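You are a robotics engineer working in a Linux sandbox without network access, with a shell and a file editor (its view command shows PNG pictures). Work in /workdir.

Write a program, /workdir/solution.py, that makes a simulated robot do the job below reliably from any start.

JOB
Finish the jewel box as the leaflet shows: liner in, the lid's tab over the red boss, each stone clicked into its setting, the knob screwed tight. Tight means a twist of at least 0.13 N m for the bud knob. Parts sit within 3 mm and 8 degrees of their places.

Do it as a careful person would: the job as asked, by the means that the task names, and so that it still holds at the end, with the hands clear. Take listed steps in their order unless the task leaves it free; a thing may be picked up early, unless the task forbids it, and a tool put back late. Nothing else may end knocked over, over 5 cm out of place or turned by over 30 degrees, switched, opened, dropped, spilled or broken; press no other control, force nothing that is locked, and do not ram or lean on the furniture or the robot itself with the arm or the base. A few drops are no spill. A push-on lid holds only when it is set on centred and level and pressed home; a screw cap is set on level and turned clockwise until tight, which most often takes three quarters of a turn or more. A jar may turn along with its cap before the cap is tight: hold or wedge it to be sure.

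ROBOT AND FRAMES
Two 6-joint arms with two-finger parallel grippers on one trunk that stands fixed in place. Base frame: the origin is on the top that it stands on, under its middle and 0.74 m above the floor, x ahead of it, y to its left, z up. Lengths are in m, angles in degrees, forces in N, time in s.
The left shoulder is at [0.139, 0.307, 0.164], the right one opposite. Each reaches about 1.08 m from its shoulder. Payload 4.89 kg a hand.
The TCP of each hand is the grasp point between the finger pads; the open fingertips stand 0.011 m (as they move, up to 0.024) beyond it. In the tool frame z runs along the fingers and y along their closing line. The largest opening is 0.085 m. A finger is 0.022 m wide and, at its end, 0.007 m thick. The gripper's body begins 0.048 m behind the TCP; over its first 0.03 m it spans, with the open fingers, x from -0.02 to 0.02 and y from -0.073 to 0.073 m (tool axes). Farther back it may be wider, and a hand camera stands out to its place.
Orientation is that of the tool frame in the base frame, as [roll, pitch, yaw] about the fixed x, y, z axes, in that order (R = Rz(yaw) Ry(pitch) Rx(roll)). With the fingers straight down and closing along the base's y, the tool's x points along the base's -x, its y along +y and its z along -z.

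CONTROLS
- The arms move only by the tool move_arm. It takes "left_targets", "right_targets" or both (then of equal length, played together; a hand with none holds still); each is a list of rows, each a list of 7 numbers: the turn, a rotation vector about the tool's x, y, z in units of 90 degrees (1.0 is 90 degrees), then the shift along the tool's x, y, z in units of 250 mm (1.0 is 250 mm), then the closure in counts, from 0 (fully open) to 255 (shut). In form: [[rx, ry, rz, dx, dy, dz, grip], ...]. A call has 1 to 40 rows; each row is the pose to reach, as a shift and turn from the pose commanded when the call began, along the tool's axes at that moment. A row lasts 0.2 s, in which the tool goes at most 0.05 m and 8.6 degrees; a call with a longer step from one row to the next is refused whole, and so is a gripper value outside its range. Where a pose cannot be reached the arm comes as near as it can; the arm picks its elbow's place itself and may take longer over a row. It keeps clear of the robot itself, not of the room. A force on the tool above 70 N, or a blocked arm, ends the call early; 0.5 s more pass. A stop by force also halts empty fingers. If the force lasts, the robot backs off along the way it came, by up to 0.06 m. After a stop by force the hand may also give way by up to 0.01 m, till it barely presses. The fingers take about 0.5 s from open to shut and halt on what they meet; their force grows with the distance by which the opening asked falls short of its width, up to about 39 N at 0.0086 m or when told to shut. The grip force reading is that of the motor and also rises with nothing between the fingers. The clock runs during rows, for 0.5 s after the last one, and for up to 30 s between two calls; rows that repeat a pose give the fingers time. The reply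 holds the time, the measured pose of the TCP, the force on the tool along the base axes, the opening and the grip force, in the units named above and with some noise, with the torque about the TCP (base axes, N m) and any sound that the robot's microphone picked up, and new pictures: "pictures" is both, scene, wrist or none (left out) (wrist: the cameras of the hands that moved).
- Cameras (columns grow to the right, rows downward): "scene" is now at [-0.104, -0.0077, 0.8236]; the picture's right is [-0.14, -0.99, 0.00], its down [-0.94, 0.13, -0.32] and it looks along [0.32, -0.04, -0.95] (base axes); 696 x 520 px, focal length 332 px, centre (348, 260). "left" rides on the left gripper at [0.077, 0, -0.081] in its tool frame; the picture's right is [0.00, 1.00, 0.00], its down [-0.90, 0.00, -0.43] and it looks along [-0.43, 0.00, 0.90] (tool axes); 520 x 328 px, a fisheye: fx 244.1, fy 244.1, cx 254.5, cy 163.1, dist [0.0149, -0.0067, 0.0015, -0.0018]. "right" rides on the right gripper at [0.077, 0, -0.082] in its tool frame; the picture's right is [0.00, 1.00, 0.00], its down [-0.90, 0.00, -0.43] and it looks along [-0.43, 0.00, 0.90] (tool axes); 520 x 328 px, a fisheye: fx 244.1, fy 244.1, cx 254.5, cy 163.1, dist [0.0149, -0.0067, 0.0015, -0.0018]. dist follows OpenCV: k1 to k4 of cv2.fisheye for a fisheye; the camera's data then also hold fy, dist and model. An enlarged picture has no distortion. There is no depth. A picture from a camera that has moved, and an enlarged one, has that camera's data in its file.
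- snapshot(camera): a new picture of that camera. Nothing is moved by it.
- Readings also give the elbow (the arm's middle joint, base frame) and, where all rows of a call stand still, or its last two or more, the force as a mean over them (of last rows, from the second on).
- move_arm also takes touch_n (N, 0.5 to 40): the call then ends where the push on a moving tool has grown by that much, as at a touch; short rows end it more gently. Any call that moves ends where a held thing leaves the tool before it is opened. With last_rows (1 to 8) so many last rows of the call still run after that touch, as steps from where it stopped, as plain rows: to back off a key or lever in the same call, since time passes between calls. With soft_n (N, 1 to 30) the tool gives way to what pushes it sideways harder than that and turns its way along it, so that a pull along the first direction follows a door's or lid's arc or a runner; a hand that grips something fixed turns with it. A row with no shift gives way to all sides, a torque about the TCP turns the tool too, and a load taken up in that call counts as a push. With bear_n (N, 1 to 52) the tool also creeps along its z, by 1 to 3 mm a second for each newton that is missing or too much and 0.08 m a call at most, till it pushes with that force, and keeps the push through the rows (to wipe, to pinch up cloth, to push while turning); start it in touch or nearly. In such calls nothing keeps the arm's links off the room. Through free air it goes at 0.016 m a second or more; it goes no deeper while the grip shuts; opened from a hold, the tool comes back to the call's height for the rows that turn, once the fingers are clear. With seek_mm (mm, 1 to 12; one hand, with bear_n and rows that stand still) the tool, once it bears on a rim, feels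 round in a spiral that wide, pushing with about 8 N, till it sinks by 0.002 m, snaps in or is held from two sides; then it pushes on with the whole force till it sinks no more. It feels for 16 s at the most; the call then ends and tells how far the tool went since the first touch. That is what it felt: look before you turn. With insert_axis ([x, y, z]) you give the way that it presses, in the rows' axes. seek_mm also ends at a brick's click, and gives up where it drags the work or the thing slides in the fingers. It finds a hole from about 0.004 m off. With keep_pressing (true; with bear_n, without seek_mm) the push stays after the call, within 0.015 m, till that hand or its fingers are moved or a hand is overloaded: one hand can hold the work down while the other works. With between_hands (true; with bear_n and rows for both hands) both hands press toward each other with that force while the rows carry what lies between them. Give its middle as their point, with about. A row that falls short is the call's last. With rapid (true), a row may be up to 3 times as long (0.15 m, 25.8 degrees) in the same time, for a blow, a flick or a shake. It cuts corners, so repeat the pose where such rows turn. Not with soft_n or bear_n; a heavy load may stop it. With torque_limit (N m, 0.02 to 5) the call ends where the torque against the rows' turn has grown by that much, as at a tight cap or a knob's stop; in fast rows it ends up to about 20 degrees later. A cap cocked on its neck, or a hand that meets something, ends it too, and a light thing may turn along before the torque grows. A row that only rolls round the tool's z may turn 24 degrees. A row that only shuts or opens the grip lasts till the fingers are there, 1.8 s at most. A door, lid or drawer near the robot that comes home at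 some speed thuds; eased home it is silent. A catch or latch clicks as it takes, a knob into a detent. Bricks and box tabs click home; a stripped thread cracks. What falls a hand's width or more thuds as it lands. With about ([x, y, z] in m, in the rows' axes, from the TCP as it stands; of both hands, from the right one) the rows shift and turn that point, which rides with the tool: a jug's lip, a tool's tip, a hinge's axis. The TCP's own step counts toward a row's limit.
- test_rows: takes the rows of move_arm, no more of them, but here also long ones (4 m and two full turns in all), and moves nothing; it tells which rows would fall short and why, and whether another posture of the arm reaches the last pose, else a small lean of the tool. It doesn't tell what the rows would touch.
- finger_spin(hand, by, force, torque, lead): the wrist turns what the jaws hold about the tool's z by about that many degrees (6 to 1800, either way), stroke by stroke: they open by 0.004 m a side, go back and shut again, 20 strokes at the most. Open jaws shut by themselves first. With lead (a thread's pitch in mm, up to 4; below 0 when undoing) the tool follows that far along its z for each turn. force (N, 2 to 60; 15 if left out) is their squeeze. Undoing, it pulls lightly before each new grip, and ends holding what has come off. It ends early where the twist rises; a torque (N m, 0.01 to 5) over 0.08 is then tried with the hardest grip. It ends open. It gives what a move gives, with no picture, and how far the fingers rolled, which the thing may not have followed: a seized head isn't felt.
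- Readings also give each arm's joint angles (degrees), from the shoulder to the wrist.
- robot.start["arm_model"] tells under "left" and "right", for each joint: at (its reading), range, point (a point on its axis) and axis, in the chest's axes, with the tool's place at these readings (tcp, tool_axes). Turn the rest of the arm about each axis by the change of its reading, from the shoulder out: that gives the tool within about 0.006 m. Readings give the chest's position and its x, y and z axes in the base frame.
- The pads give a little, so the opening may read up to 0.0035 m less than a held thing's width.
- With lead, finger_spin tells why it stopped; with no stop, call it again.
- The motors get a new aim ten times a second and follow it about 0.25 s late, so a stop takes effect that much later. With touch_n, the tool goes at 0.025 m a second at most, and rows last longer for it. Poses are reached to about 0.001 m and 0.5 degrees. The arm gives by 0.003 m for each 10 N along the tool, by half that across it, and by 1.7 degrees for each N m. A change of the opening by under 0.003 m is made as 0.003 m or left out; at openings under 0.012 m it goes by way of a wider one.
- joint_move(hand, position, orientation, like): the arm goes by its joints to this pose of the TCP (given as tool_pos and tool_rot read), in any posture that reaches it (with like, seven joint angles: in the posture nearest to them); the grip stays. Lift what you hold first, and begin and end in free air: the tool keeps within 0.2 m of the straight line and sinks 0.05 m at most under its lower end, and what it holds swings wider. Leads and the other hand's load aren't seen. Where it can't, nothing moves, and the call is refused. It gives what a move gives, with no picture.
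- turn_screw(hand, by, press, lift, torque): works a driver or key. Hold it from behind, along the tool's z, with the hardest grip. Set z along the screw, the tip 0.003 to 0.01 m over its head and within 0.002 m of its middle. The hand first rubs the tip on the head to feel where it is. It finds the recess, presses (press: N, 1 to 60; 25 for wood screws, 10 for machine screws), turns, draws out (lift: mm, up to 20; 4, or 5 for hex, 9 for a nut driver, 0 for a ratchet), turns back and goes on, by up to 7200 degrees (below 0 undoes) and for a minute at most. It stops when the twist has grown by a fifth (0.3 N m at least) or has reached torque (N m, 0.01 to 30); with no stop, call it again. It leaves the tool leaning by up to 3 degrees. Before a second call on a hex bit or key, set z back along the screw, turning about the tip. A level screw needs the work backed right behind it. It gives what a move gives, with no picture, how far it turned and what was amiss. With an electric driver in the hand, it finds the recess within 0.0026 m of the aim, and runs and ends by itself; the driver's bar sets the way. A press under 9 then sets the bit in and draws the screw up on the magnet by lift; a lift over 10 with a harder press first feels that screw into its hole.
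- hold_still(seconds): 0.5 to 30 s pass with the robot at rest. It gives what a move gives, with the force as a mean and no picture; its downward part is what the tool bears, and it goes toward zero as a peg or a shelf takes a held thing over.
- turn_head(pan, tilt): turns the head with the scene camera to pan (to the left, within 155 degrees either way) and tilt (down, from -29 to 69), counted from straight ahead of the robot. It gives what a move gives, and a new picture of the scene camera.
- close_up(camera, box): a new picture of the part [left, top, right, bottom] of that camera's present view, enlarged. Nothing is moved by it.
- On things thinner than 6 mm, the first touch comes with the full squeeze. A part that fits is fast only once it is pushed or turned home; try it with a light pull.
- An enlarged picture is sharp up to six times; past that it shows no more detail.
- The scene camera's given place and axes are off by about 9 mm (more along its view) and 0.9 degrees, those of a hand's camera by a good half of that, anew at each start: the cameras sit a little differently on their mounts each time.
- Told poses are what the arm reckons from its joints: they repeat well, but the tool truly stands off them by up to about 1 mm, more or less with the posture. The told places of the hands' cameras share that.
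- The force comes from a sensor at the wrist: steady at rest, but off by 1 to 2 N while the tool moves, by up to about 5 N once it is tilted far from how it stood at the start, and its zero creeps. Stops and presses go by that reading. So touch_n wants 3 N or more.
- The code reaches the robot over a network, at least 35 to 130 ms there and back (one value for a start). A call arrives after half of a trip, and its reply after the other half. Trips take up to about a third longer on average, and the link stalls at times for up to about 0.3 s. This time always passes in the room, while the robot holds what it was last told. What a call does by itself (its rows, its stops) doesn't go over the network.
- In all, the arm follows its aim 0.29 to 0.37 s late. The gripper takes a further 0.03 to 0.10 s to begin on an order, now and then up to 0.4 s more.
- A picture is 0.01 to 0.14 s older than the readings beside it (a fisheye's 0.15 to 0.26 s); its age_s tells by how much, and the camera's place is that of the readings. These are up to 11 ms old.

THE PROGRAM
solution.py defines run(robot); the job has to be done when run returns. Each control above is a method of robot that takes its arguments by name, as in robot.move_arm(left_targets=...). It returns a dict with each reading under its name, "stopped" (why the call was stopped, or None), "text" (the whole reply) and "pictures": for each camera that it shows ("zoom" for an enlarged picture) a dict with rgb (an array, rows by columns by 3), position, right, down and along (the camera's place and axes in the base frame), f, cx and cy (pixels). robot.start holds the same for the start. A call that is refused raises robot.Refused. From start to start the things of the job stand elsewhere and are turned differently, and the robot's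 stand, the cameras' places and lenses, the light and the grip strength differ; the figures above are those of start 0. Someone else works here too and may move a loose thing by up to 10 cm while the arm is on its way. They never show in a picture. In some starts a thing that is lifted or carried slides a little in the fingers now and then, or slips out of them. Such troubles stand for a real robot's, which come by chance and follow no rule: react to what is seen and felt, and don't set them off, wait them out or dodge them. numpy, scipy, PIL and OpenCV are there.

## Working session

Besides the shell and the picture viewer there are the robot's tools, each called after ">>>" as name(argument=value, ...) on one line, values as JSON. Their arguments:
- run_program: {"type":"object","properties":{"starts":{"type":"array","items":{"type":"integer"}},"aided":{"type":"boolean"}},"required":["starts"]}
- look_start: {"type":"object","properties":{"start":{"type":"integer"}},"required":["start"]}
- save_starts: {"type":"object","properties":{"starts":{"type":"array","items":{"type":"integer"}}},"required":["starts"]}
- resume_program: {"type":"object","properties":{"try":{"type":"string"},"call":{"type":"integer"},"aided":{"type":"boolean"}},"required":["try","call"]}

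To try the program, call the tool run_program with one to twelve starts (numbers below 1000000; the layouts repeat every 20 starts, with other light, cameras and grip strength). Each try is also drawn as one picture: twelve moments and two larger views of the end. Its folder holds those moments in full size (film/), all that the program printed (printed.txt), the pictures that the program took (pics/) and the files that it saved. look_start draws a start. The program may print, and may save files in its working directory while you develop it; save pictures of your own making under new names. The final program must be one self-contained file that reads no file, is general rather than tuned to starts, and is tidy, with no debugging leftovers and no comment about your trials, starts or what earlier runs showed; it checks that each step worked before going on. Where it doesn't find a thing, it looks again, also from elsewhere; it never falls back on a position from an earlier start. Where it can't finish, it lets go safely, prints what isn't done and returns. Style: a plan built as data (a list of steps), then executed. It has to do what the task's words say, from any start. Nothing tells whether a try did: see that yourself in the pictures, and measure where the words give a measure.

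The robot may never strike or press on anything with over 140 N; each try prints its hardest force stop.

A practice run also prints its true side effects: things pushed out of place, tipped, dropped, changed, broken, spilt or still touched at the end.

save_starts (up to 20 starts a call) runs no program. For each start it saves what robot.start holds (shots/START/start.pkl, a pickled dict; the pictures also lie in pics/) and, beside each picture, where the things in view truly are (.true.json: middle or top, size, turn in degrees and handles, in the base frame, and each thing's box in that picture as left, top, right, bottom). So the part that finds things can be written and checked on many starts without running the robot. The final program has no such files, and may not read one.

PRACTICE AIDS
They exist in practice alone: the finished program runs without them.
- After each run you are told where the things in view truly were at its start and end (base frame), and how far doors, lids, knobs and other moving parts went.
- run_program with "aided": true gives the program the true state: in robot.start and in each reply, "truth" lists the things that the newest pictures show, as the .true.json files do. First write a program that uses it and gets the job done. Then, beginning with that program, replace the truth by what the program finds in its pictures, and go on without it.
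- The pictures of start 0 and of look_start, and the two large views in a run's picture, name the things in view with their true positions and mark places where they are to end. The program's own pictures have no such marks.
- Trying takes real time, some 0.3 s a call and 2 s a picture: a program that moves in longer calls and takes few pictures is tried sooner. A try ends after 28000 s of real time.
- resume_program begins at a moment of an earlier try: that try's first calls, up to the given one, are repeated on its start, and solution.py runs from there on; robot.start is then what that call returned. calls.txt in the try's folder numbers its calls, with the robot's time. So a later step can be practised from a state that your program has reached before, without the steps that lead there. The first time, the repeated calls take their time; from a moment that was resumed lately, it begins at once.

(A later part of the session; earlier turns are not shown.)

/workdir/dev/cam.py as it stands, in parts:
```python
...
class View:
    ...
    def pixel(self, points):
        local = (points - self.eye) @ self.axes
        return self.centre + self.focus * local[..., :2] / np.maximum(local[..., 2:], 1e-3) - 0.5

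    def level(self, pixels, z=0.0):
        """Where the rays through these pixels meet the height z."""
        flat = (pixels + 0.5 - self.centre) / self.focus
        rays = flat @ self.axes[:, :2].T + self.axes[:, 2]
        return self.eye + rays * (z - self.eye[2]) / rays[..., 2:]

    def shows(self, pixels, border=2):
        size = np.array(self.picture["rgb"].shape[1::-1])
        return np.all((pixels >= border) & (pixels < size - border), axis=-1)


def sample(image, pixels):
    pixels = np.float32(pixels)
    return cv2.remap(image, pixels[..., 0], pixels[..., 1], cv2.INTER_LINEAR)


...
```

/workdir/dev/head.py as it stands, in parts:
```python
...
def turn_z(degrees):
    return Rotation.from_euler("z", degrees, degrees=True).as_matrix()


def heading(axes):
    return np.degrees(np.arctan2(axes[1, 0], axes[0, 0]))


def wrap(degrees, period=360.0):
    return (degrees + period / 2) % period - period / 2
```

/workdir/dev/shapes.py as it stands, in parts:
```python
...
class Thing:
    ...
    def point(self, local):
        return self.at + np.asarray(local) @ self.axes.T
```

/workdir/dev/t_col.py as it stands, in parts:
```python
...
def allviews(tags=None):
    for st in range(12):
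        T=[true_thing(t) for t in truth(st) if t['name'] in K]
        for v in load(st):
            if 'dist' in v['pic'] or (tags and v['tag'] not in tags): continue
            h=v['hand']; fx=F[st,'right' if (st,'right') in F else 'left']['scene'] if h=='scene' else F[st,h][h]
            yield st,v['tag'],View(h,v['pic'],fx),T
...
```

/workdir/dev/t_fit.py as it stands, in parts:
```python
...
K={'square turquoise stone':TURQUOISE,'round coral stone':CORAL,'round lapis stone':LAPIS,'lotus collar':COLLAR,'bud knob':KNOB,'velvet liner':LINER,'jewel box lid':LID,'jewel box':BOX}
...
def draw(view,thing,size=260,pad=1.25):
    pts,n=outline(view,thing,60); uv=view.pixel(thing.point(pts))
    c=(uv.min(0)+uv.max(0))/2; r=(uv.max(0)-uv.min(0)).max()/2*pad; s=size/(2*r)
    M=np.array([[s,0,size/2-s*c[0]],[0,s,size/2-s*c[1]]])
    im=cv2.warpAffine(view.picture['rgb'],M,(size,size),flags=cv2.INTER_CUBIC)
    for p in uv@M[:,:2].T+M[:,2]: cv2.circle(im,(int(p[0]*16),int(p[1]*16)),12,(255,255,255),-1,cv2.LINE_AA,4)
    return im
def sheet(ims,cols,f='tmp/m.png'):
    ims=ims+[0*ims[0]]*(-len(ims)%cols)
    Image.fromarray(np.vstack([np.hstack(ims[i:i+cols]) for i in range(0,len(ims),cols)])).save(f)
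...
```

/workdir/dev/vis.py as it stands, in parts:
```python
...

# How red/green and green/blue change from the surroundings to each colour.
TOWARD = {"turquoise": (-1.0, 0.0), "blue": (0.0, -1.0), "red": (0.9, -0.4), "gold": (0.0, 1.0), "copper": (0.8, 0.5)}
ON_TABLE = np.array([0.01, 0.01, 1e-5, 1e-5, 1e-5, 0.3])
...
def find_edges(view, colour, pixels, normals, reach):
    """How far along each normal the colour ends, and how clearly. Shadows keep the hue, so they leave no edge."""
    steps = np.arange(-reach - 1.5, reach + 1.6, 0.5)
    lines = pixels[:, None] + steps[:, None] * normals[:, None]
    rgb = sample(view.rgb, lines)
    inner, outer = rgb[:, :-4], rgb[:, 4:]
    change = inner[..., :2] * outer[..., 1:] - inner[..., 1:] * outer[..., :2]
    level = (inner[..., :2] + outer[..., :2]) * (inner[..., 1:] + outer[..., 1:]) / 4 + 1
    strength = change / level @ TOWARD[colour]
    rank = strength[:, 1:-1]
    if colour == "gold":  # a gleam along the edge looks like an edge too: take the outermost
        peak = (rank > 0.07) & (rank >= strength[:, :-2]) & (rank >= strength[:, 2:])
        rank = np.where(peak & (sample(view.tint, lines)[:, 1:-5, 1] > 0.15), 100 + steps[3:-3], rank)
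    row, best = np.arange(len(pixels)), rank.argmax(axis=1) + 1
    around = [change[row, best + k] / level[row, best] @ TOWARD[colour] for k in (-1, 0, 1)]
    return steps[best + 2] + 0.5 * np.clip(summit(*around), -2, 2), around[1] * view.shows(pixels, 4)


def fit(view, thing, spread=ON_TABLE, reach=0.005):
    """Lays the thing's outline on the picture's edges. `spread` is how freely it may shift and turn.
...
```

View /workdir/tmp/m.png

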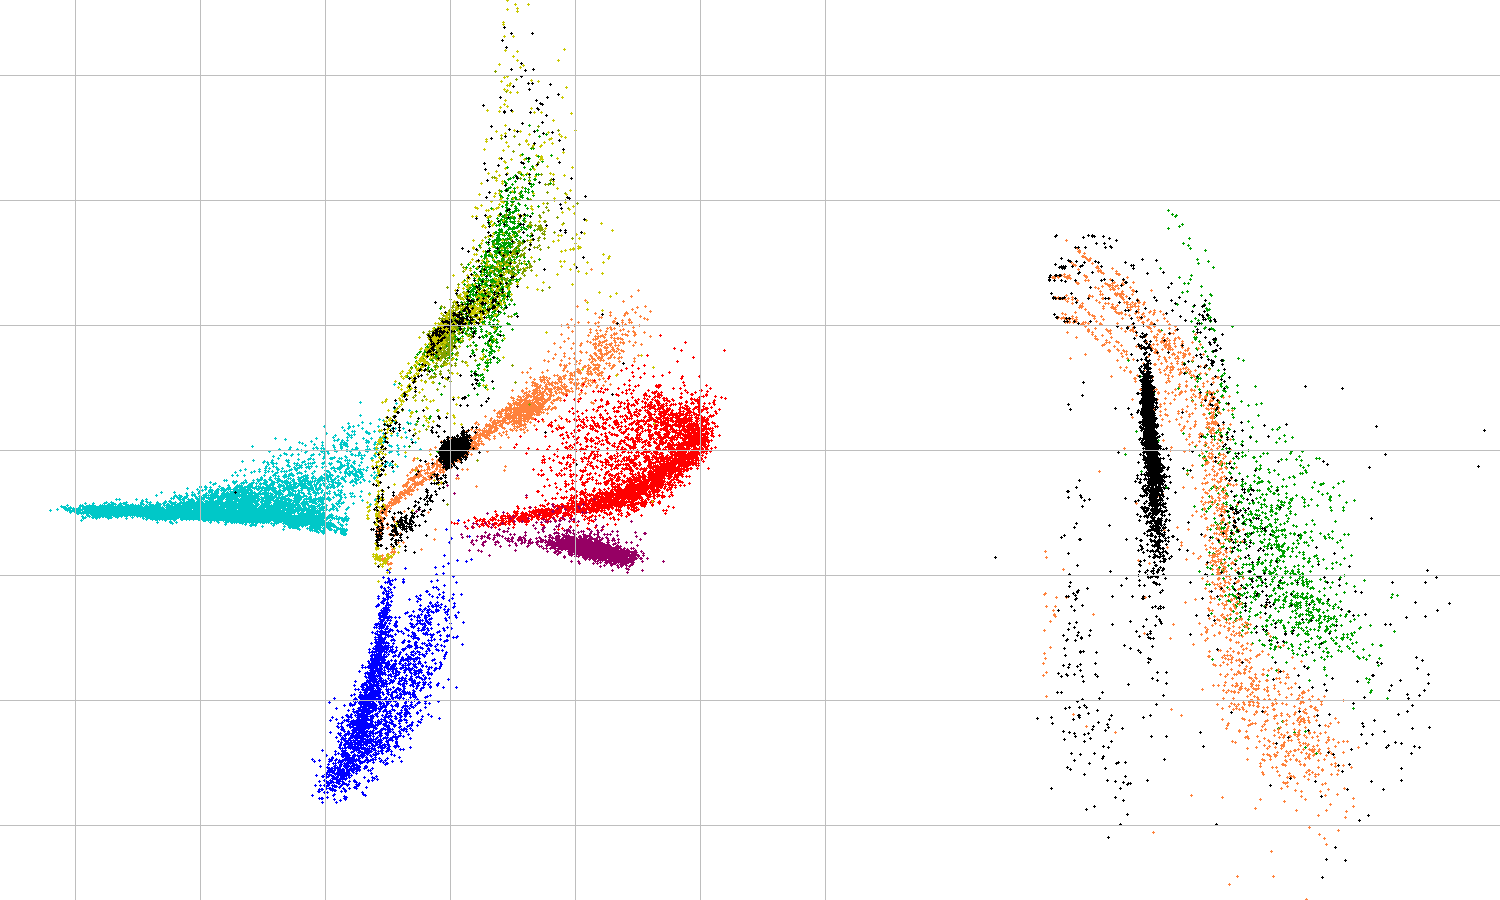

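```bash
cd /workdir; python3 - <<'E'
s=open('dev/vis.py').read()
s=s.replace('''    strength = change / level @ TOWARD[colour]
''','''    hue = sample(view.tint, lines)[:, :-4, :2]
    toward = TOWARD.get(colour) or hue / np.maximum(np.linalg.norm(hue, axis=2, keepdims=True), 0.12)
    strength = (change / level * toward).sum(axis=2)
''')
s=s.replace("(sample(view.tint, lines)[:, 1:-5, 1] > 0.15)","(hue[:, 1:-1, 1] > 0.15)")
s=s.replace('''    around = [change[row, best + k] / level[row, best] @ TOWARD[colour] for k in (-1, 0, 1)]
''','''    scale = (toward / level)[row, best]
    around = [(change[row, best + k] * scale).sum(axis=1) for k in (-1, 0, 1)]
''')
s=s.replace(', "copper": (0.8, 0.5)}','}').replace("# How red/green and green/blue change from the surroundings to each colour.","# How red/green and green/blue change from the surroundings to each colour. Copper's depends on the light.")
s+='''def colour_mask(view, colour):
    red, yellow, light = np.moveaxis(view.tint, -1, 0)
    glare = (light > 0.3) & (np.hypot(red, yellow) > 0.12) & (red > -0.4)
    mask = {"turquoise": red < -0.4,
            "blue": yellow < -0.6,
            "red": (red > 0.3) & (yellow < 0.4 * red),
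            "gold": (yellow > 0.17) & (yellow > 1.2 * red) & (red > -0.4),
            "copper": (red > 0.12) & (yellow > 0.3 * red) & (yellow < 1.2 * red) | glare}[colour]
    return cv2.morphologyEx(mask.astype(np.uint8), cv2.MORPH_CLOSE, np.ones((3, 3)))


def ring(thing, radius, z):
    angles = np.radians(np.arange(0, 360, 5))
    return thing.point(np.column_stack([radius * np.cos(angles), radius * np.sin(angles), z + 0 * angles]))


def tint_at(view, points):
    return sample(view.tint, view.pixel(points)[None])[0]


def is_engraved(view, thing):
    """Whether the dark circle round the lid's stud shows."""
    shade = [np.clip(tint_at(view, ring(thing, r, 0.0085))[:, 2], -2, 2) for r in (0.0283, 0.0308, 0.0333)]
    return np.median((shade[0] + shade[2]) / 2 - shade[1])


def spot(view, kind, z=0.0, on_wood=True):
    """All things of this kind that stand at height z in the picture."""
    found = []
    blobs, _ = cv2.findContours(colour_mask(view, kind.colour), cv2.RETR_LIST, cv2.CHAIN_APPROX_NONE)
    for blob in blobs:
        hull = cv2.convexHull(blob)[:, 0]
        if len(hull) < 4 or cv2.contourArea(blob, oriented=True) > 0:
            continue
        top = kind.body[:, 2].max() if kind.square else kind.height / 2
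        (x, y), _, angle = cv2.minAreaRect(np.float32(view.level(hull, z + top)[:, :2] * 1000))
        thing = Thing(kind, np.array([x / 1000, y / 1000, z]), turn_z(angle))
        drawn = cv2.convexHull(np.float32(view.pixel(thing.point(kind.body))))[:, 0]
        if not 0.55 < cv2.contourArea(hull) / cv2.contourArea(drawn) < 1.5:
            continue
        starts = (0, 30, 60) if kind is TURQUOISE else (0,)
        thing, share = max((fit(view, replace(thing, axes=turn_z(angle + extra)), reach=0.003 + 0.08 * kind.half)
                            for extra in starts), key=lambda result: result[1])
        around = view.pixel(ring(thing, kind.half * 1.45 + 0.008, z))
        thing.info = share, sample(view.wood, around[None]).mean(), is_engraved(view, thing), cv2.contourArea(hull) / cv2.contourArea(drawn)
        found.append(thing)
    return found


'''
open('dev/vis.py','w').write(s)
E
cat > dev/t_spot.py <<'E'
exec(open('dev/t_col.py').read().split("if __name__=='__main__':\n  rng")[0])
R=collections.defaultdict(list); bad=[]; t0=time.time(); n=0
for st,tag,view,T in allviews():
    n+=1
    if not any(t.kind is BOX for t in T): T.append(Thing(BOX,np.array([0.131,{2:0,7:0}.get(st,-0.05),0])))
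    for k in K.values():
        S=spot(view,k)
        for s in S:
            d=min([(np.linalg.norm((s.at-t.at)[:2]),i) for i,t in enumerate(T) if t.kind is k])
            ok=d[0]<0.006
            R[k.name,view.camera=='scene',ok].append((*s.info,d[0]*1e3,abs(wrap(heading(s.axes)-heading(T[d[1]].axes),90))*k.square))
            if not ok and s.info[0]>0.4 and s.info[1]>0.3 and k not in(BOX,LID): bad.append(draw(view,s,150,2)); print('false',st,tag,k.name,s.at.round(3),np.round(s.info,2))
        for t in T:
            uv=view.pixel(t.point(k.body))
            if t.kind is k and view.shows(uv).all() and (view.camera=='scene' or uv[:,1].max()<385) and not any(np.linalg.norm(s.at-t.at)<0.006 and s.info[0]>0.45 for s in S):
                print('miss',st,tag,k.name,[np.round(s.info,2) for s in S if np.linalg.norm(s.at-t.at)<0.02]); bad.append(draw(view,t,150,2))
print((time.time()-t0)/n)
for k in sorted(R):
    v=np.array(R[k]); print(k,len(v),v.min(0).round(2).tolist(),v.max(0).round(2).tolist())
sheet(bad,10)
E
python3 dev/t_spot.py
```

```text
false 0 cal lapis stone [ 0.153  0.342 -0.   ] [1.   0.87 0.   0.89]
false 0 cal lotus collar [-0.022  0.143 -0.   ] [ 1.    1.   -0.01  1.02]
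false 0 wide lotus collar [ 0.034 -0.27   0.   ] [ 0.43  0.5  -0.01  0.57]
false 1 cal bud knob [ 0.077  0.247 -0.   ] [0.81 0.86 0.   0.98]
false 1 cal bud knob [ 0.076  0.246 -0.   ] [0.72 0.71 0.   1.02]
miss 1 cal bud knob [array([0.72, 0.71, 0.  , 1.02])]
false 1 cal lapis stone [ 0.154  0.374 -0.   ] [ 1.    0.85 -0.    0.88]
false 1 cal lotus collar [-0.042  0.085 -0.   ] [ 1.    1.   -0.    1.06]
false 1 cal bud knob [ 0.076  0.246 -0.   ] [ 0.99  0.89 -0.    0.95]
false 2 scene coral stone [ 0.1    0.315 -0.   ] [0.99 1.   0.   0.97]
miss 2 scene box [array([ 0.44,  0.84, -0.  ,  1.01])]
false 2 cal lotus collar [ 0.056 -0.176  0.   ] [ 0.47  0.53 -0.01  0.59]
false 2 cal lotus collar [ 0.055 -0.174  0.   ] [ 0.48  0.5  -0.01  0.6 ]
miss 2 cal liner []
false 3 scene coral stone [ 0.065 -0.064 -0.   ] [ 0.44  0.43 -0.    1.18]
false 3 scene coral stone [ 0.065 -0.072  0.   ] [ 0.57  0.44 -0.    1.19]
false 3 cal lotus collar [ 0.078 -0.233 -0.   ] [ 0.48  0.52 -0.    0.57]
false 3 cal lotus collar [ 0.076 -0.231  0.   ] [ 0.57  0.51 -0.    0.58]
miss 3 cal liner []
false 4 scene turquoise stone [0.167 0.304 0.   ] [ 0.83  1.   -0.01  0.8 ]
false 4 cal lotus collar [ 0.066 -0.254  0.   ] [ 0.48  0.5  -0.02  0.56]
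false 4 cal coral stone [0.142 0.062 0.   ] [ 0.49  0.35 -0.    0.92]
false 4 cal lotus collar [ 0.064 -0.251  0.   ] [ 0.54  0.5  -0.01  0.56]
miss 4 cal liner []
miss 5 cal box [array([ 0.45,  0.68, -0.  ,  0.62])]
miss 5 cal liner []
false 5 cal bud knob [ 0.094 -0.148 -0.   ] [0.46 0.31 0.   1.4 ]
false 6 cal coral stone [ 0.073  0.079 -0.   ] [0.44 0.42 0.   1.06]
miss 6 cal lotus collar [array([ 0.43,  0.76, -0.  ,  0.89])]
false 6 cal coral stone [ 0.098 -0.273  0.   ] [ 0.52  0.61 -0.    0.62]
miss 6 cal liner []
false 7 cal turquoise stone [ 0.241  0.045 -0.   ] [0.49 0.85 0.   0.72]
miss 7 cal box [array([ 0.34,  0.7 , -0.  ,  0.62])]
false 7 cal lotus collar [ 0.079 -0.227 -0.   ] [ 0.54  0.51 -0.01  0.57]
false 7 cal lotus collar [ 0.079 -0.225  0.   ] [ 0.41  0.51 -0.01  0.56]
miss 7 cal liner []
miss 8 scene box [array([ 0.31,  0.79, -0.  ,  0.93])]
miss 8 cal liner []
false 9 cal lotus collar [ 0.087 -0.126 -0.   ] [ 0.41  0.53 -0.    0.59]
miss 9 cal liner []
false 9 cal lotus collar [ 0.086 -0.128 -0.   ] [ 0.52  0.51 -0.    0.58]
miss 9 cal liner []
miss 10 scene lotus collar []
miss 10 cal liner []
false 11 cal turquoise stone [0.163 0.085 0.   ] [0.49 0.54 0.   0.59]
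false 11 cal lotus collar [ 0.089 -0.275  0.   ] [ 0.47  0.5  -0.01  0.55]
0.09683314916249867
('box', False, np.False_) 47 [0.02, 0.28, -0.02, 0.58, 10.14, 0.01] [0.45, 0.87, 0.02, 1.42, 255.87, 30.28]
('box', False, np.True_) 45 [0.34, 0.5, -0.02, 0.59, 0.38, 0.0] [0.94, 0.82, 0.0, 1.1, 5.98, 2.33]
('box', True, np.False_) 14 [0.2, 0.4, -0.02, 0.55, 183.66, 0.61] [0.73, 0.99, 0.0, 1.01, 261.4, 30.28]
('box', True, np.True_) 24 [0.31, 0.53, -0.0, 0.79, 0.7, 0.0] [0.78, 0.87, 0.0, 1.03, 5.29, 3.59]
('bud knob', False, np.False_) 23 [0.0, 0.0, -0.01, 0.59, 6.28, 0.0] [0.99, 0.89, 0.0, 1.4, 545.09, 0.0]
('bud knob', False, np.True_) 21 [0.52, 0.52, -0.01, 0.64, 0.35, 0.0] [1.0, 1.0, 0.0, 1.03, 5.6, 0.0]
('bud knob', True, np.False_) 9 [0.2, 0.0, -0.0, 0.6, 231.12, 0.0] [0.64, 0.28, 0.0, 1.47, 434.3, 0.0]
('bud knob', True, np.True_) 12 [0.89, 1.0, -0.01, 0.95, 0.25, 0.0] [1.0, 1.0, 0.0, 1.03, 3.18, 0.0]
('coral stone', False, np.False_) 15 [0.02, 0.0, -0.01, 0.57, 65.91, 0.0] [0.52, 0.64, 0.0, 1.23, 513.66, 0.0]
('coral stone', False, np.True_) 74 [0.62, 0.59, -0.01, 0.85, 0.22, 0.0] [1.0, 1.0, 0.0, 1.04, 4.77, 0.0]
('coral stone', True, np.False_) 7 [0.01, 0.34, -0.01, 0.58, 125.67, 0.0] [0.99, 1.0, 0.01, 1.49, 538.99, 0.0]
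('coral stone', True, np.True_) 33 [0.53, 0.6, -0.01, 0.79, 0.39, 0.0] [1.0, 1.0, 0.0, 0.98, 2.95, 0.0]
('lapis stone', False, np.False_) 2 [1.0, 0.85, -0.0, 0.88, 6.54, 0.0] [1.0, 0.87, 0.0, 0.89, 8.69, 0.0]
('lapis stone', False, np.True_) 46 [0.62, 0.65, -0.01, 0.62, 0.08, 0.0] [1.0, 1.0, 0.0, 0.98, 3.33, 0.0]
('lapis stone', True, np.True_) 26 [1.0, 1.0, -0.01, 0.73, 0.39, 0.0] [1.0, 1.0, 0.0, 0.89, 3.55, 0.0]
('lid', False, np.False_) 72 [0.08, 0.0, -0.01, 0.57, 14.13, 0.33] [0.6, 0.85, 0.01, 1.46, 295.11, 32.51]
('lid', False, np.True_) 39 [0.41, 0.37, -0.07, 0.55, 0.23, 0.01] [0.92, 1.0, 0.16, 1.04, 4.96, 1.78]
('lid', True, np.False_) 25 [0.18, 0.38, -0.0, 0.57, 24.88, 1.18] [0.74, 0.88, 0.0, 1.1, 271.88, 29.97]
('lid', True, np.True_) 13 [0.47, 0.58, 0.0, 0.68, 0.04, 0.07] [0.82, 1.0, 0.15, 1.06, 4.38, 1.29]
('liner', False, np.True_) 50 [0.5, 0.46, -0.01, 0.59, 0.3, 0.03] [0.98, 1.0, 0.0, 1.09, 2.28, 2.17]
('liner', True, np.False_) 1 [0.29, 0.46, 0.0, 0.55, 23.32, 0.06] [0.29, 0.46, 0.0, 0.55, 23.32, 0.06]
('liner', True, np.True_) 14 [0.81, 0.67, -0.01, 0.96, 0.65, 0.02] [1.0, 1.0, 0.01, 1.02, 4.07, 0.65]
('lotus collar', False, np.False_) 77 [0.0, 0.0, -0.02, 0.55, 6.76, 0.0] [1.0, 1.0, 0.01, 1.47, 503.56, 0.0]
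('lotus collar', False, np.True_) 31 [0.38, 0.27, -0.01, 0.61, 0.17, 0.0] [1.0, 1.0, 0.0, 1.24, 2.76, 0.0]
('lotus collar', True, np.False_) 17 [0.07, 0.17, -0.01, 0.59, 74.06, 0.0] [0.35, 0.56, 0.0, 1.41, 735.25, 0.0]
('lotus collar', True, np.True_) 19 [0.52, 0.72, -0.01, 0.79, 0.59, 0.0] [0.96, 1.0, 0.0, 1.12, 2.83, 0.0]
('turquoise stone', False, np.False_) 7 [0.03, 0.38, -0.01, 0.58, 7.37, 2.05] [0.49, 0.85, 0.0, 0.87, 110.5, 37.79]
('turquoise stone', False, np.True_) 151 [0.24, 0.47, -0.01, 0.57, 0.13, 0.0] [1.0, 1.0, 0.01, 1.12, 5.22, 7.72]
('turquoise stone', True, np.False_) 1 [0.83, 1.0, -0.01, 0.8, 148.14, 25.01] [0.83, 1.0, -0.01, 0.8, 148.14, 25.01]
('turquoise stone', True, np.True_) 76 [0.45, 0.56, -0.01, 0.66, 0.05, 0.02] [1.0, 1.0, 0.0, 1.01, 4.37, 9.81]
```

View /workdir/tmp/m.png

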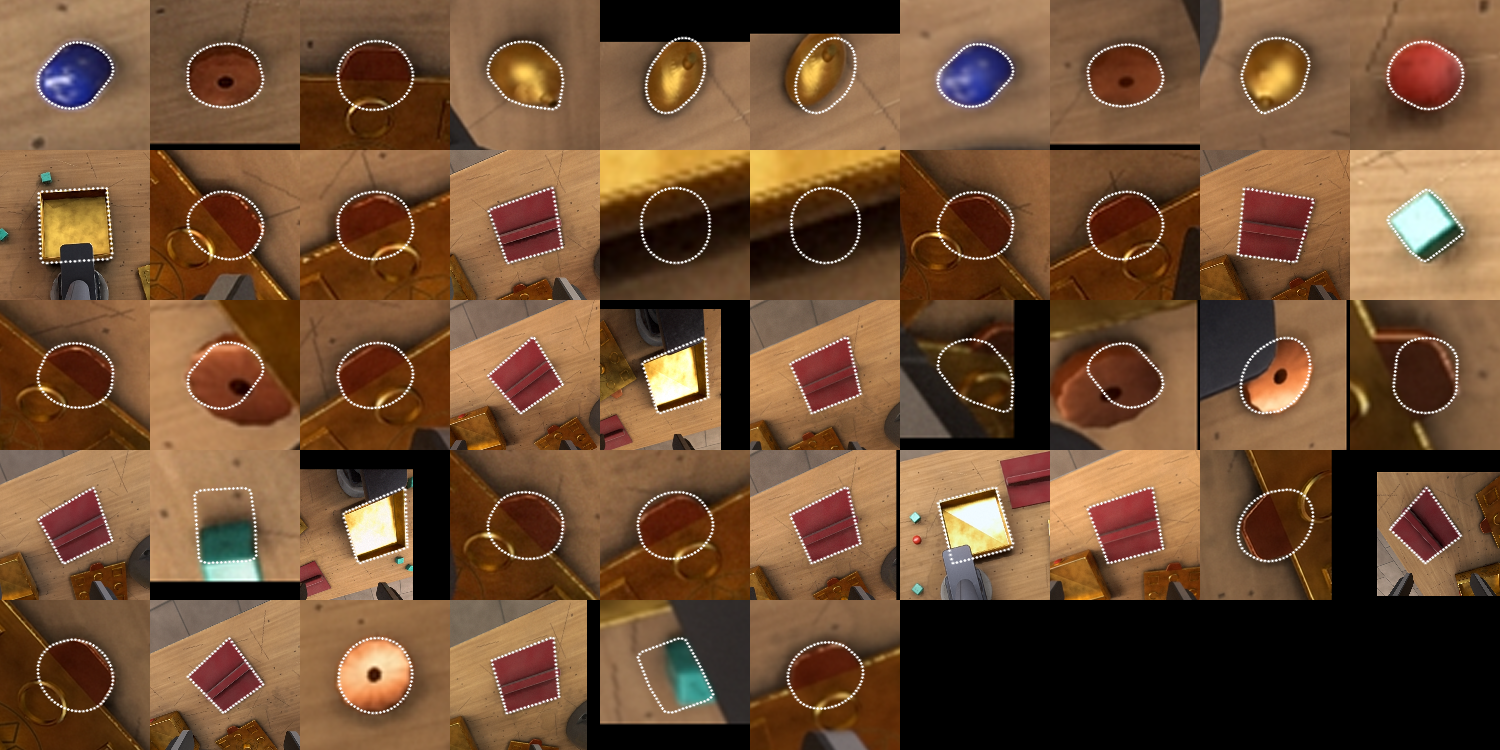

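```bash
cd /workdir; ls; ls dev; wc -l dev/*.py; cat dev/head.py dev/cam.py dev/shapes.py
```

```text
dev
pics
runs
shots
solution.py
start0
tmp
cal0.py
cal1.py
cam.py
data.py
e1.py
e2.py
e3.py
e4.py
e5.py
e6.py
e7.py
evprobe.py
head.py
kin.py
lib0.py
lib1.py
mkprobe.py
mont.py
shapes.py
t_cal.py
t_cal2.py
t_cal3.py
t_col.py
t_edge.py
t_fit.py
t_shape.py
t_spot.py
tri.py
vis.py
   30 dev/cal0.py
   83 dev/cal1.py
  112 dev/cam.py
   17 dev/data.py
   47 dev/e1.py
   47 dev/e2.py
   26 dev/e3.py
   14 dev/e4.py
   44 dev/e5.py
   26 dev/e6.py
   47 dev/e7.py
   19 dev/evprobe.py
   29 dev/head.py
  103 dev/kin.py
   37 dev/lib0.py
   64 dev/lib1.py
   56 dev/mkprobe.py
   13 dev/mont.py
   50 dev/shapes.py
   17 dev/t_cal.py
   14 dev/t_cal2.py
   15 dev/t_cal3.py
   35 dev/t_col.py
   14 dev/t_edge.py
   38 dev/t_fit.py
   40 dev/t_shape.py
   20 dev/t_spot.py
   17 dev/tri.py
  118 dev/vis.py
 1192 total
"""Assembles the jewel box: liner, lid, eight stones, lotus collar and bud knob."""
import itertools
from dataclasses import dataclass, field, replace
from functools import cached_property

import cv2
import numpy as np
from scipy.optimize import least_squares
from scipy.spatial.transform import Rotation

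UP = np.array([0.0, 0.0, 1.0])


class Trouble(Exception):
    """A step did not go as it should."""


def turn_z(degrees):
    return Rotation.from_euler("z", degrees, degrees=True).as_matrix()


def heading(axes):
    return np.degrees(np.arctan2(axes[1, 0], axes[0, 0]))


def wrap(degrees, period=360.0):
    return (degrees + period / 2) % period - period / 2


# ---------------------------------------------------------------- cameras

class View:
    """An enlarged picture. `fix` (turn and shift, camera axes) corrects the camera's told place."""

    def __init__(self, camera, picture, fix=np.zeros(6)):
        self.camera, self.picture = camera, picture
        told = np.column_stack([picture[name] for name in ("right", "down", "along")])
        self.eye = np.array(picture["position"]) + told @ fix[3:]
        self.axes = told @ Rotation.from_rotvec(fix[:3]).as_matrix()
        self.focus, self.centre = picture["f"], np.array([picture["cx"], picture["cy"]])

    @cached_property
    def rgb(self):
        return cv2.GaussianBlur(self.picture["rgb"].astype(np.float32), (0, 0), 0.8) + 8.0

    @cached_property
    def tint(self):
        """Log of red/green, green/blue and brightness, each counted from the wood's."""
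        red, green, blue = np.moveaxis(np.log(self.rgb), -1, 0)
        tint = np.dstack([red - green, green - blue, green])
        brown = np.hypot(tint[..., 0] - 0.3, tint[..., 1] - 0.35) < 0.25
        return tint - np.median(tint[brown] if brown.any() else tint[0], axis=0)

    @cached_property
    def wood(self):
        plain = (np.hypot(self.tint[..., 0], self.tint[..., 1]) < 0.18).astype(np.uint8)
        return cv2.morphologyEx(plain, cv2.MORPH_CLOSE, np.ones((5, 5))).astype(np.float32)

    def pixel(self, points):
        local = (points - self.eye) @ self.axes
        return self.centre + self.focus * local[..., :2] / np.maximum(local[..., 2:], 1e-3) - 0.5

    def level(self, pixels, z=0.0):
        """Where the rays through these pixels meet the height z."""
        flat = (pixels + 0.5 - self.centre) / self.focus
        rays = flat @ self.axes[:, :2].T + self.axes[:, 2]
        return self.eye + rays * (z - self.eye[2]) / rays[..., 2:]

    def shows(self, pixels, border=2):
        size = np.array(self.picture["rgb"].shape[1::-1])
        return np.all((pixels >= border) & (pixels < size - border), axis=-1)


def sample(image, pixels):
    pixels = np.float32(pixels)
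    return cv2.remap(image, pixels[..., 0], pixels[..., 1], cv2.INTER_LINEAR)


def summit(before, top, after):
    """Offset of a parabola's top from the middle one of three values."""
    return 0.5 * (before - after) / np.minimum(before - 2 * top + after, -1e-9)


def table_marks(view, grid):
    """The specks and scratches of the table as seen from above, and where they are in view."""
    pixels = view.pixel(grid)
    seen = np.float32(sample(view.wood, pixels) > 0.99)
    shade = sample(view.tint[..., 2], pixels) * seen
    fine, broad = (cv2.GaussianBlur(shade, (0, 0), s) / (cv2.GaussianBlur(seen, (0, 0), s) + 1e-6) for s in (1.1, 4))
    seen = cv2.erode(seen, np.ones((7, 7)))
    return (fine - broad) * seen, seen


def match_marks(views, middle, reach, half, step=0.0007):
    """Rows of (view, other view, pixel, other pixel) for marks that two views share."""
    ticks = np.arange(-0.2, 0.2, step)
    grid = np.dstack([*np.meshgrid(middle[0] + ticks, middle[1] + ticks), np.zeros((len(ticks),) * 2)])
    maps = [table_marks(view, grid) for view in views]
    edge, matches = half + reach, []
    for i, j in itertools.combinations(range(len(views)), 2):
        (one, seen), (other, seen_too) = maps[i], maps[j]
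        shared = cv2.blur(seen * seen_too, (2 * half + 1,) * 2) > 0.85
        shared = np.pad(shared[edge:-edge, edge:-edge], edge).astype(np.uint8)
        marks = cv2.goodFeaturesToTrack(one, 50, 0.02, 14, mask=shared, blockSize=9)
        for u, v in [] if marks is None else marks[:, 0].astype(int):
            likeness = cv2.matchTemplate(other[v - edge:v + edge + 1, u - edge:u + edge + 1],
                                         one[v - half:v + half + 1, u - half:u + half + 1], cv2.TM_CCOEFF_NORMED)
            _, best, _, (du, dv) = cv2.minMaxLoc(likeness)
            if best > 0.6 and 0 < du < 2 * reach and 0 < dv < 2 * reach:
                shift = np.array([du + summit(*likeness[dv, du - 1:du + 2]) - reach,
                                  dv + summit(*likeness[dv - 1:dv + 2, du]) - reach, 0]) * step
                matches.append([i, j, *views[i].pixel(grid[v, u]), *views[j].pixel(grid[v, u] + shift)])
    return np.array(matches).reshape(-1, 6)


def calibrate(views, middle):
    """The fix for each camera that makes the table look the same in all these views."""
    cameras = sorted({view.camera for view in views})
    spread = np.tile([0.012, 0.012, 0.012, 0.005, 0.005, 0.012], len(cameras))

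    def fixed(values):
        fixes = dict(zip(cameras, values.reshape(-1, 6)))
        return [View(view.camera, view.picture, fixes[view.camera]) for view in views]

    def gaps(values, matches):
        spots = np.array([view.level(matches[:, 2:].reshape(-1, 2, 2)) for view in fixed(values)])
        first, second, row = matches[:, 0].astype(int), matches[:, 1].astype(int), np.arange(len(matches))
        return (spots[first, row, 0] - spots[second, row, 1])[:, :2]

    values = 0 * spread
    for reach, half in ((56, 26), (6, 14)):
        matches = match_marks(fixed(values), middle, reach, half)
        for scale in (0.004, 0.001, 0.0003) if len(matches) else ():
            values = least_squares(lambda x: np.r_[gaps(x, matches).ravel(), 0.0003 * x / spread], values,
                                   loss="cauchy", f_scale=scale, x_scale=spread).x
    agreeing = matches[np.linalg.norm(gaps(values, matches), axis=1) < 0.0006]
    if min(np.sum(agreeing[:, :2] == i) for i, view in enumerate(views) if view.camera != "scene") < 12:
        raise Trouble("the camera could not be calibrated on the table")
    return dict(zip(cameras, values.reshape(-1, 6)))


# ---------------------------------------------------------------- the things

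def solid(profile, corner=None):
    """Points on a convex body given by (half width, height) rings: round, or square with that corner radius."""
    angles = np.radians(np.arange(0, 360, 7.5) + 3.75)
    ring = np.column_stack([np.cos(angles), np.sin(angles)])
    if corner is None:
        return np.vstack([np.c_[ring * half, np.full(len(ring), z)] for half, z in profile])
    return np.vstack([np.c_[np.sign(ring) * (half - corner) + ring * corner, np.full(len(ring), z)]
                      for half, z in profile])


@dataclass(frozen=True, eq=False)
class Kind:
    name: str
    colour: str
    body: np.ndarray            # the outline's points, from the middle of the underside
    square: bool
    height: float
    grip: float = 0.0           # width between the pads
    tips: float = 0.0           # height of the fingertips above the underside when gripped
    repeats: float = 0.0        # the turn after which it looks the same (0: any)

    @property
    def half(self):
        return self.body[:, 0].max()


DOME = solid([(0.0089, 0.0005), (0.0089, 0.0106), (0.008, 0.0123), (0.0062, 0.0135), (0.001, 0.015)])
BOX = Kind("box", "gold", solid([(0.0636, 0), (0.0636, 0.0396)], 0.002), True, 0.04, repeats=360)
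LINER = Kind("liner", "red", solid([(0.0589, 0.003), (0.0589, 0.0052)], 0.001), True, 0.026, 0.016, 0.008, 180)
LID = Kind("lid", "gold", solid([(0.0659, 0.0056), (0.0659, 0.0085)], 0.0005), True, 0.04, 0.024, 0.014, 360)
TURQUOISE = Kind("turquoise stone", "turquoise", solid([(0.008, 0), (0.00885, 0.001), (0.00885, 0.0126), (0.0077, 0.0138)], 0.002),
                 True, 0.0145, 0.018, 0.005, 90)
CORAL = Kind("coral stone", "red", DOME, False, 0.015, 0.018, 0.0045)
LAPIS = Kind("lapis stone", "blue", DOME, False, 0.015, 0.018, 0.0045)
COLLAR = Kind("lotus collar", "copper", solid([(0.0167, 0), (0.0171, 0.0065), (0.008, 0.008)]), False, 0.008, 0.034, 0.0013)
KNOB = Kind("bud knob", "gold", solid([(0.011, 0), (0.0129, 0.0025), (0.0129, 0.0125), (0.0102, 0.0178), (0.0025, 0.028)]), False, 0.028, 0.026, 0.002)


@dataclass(eq=False)
class Thing:
    kind: Kind
    at: np.ndarray                                          # the middle of its underside
    axes: np.ndarray = field(default_factory=lambda: np.eye(3))

    def point(self, local):
        return self.at + np.asarray(local) @ self.axes.T
```

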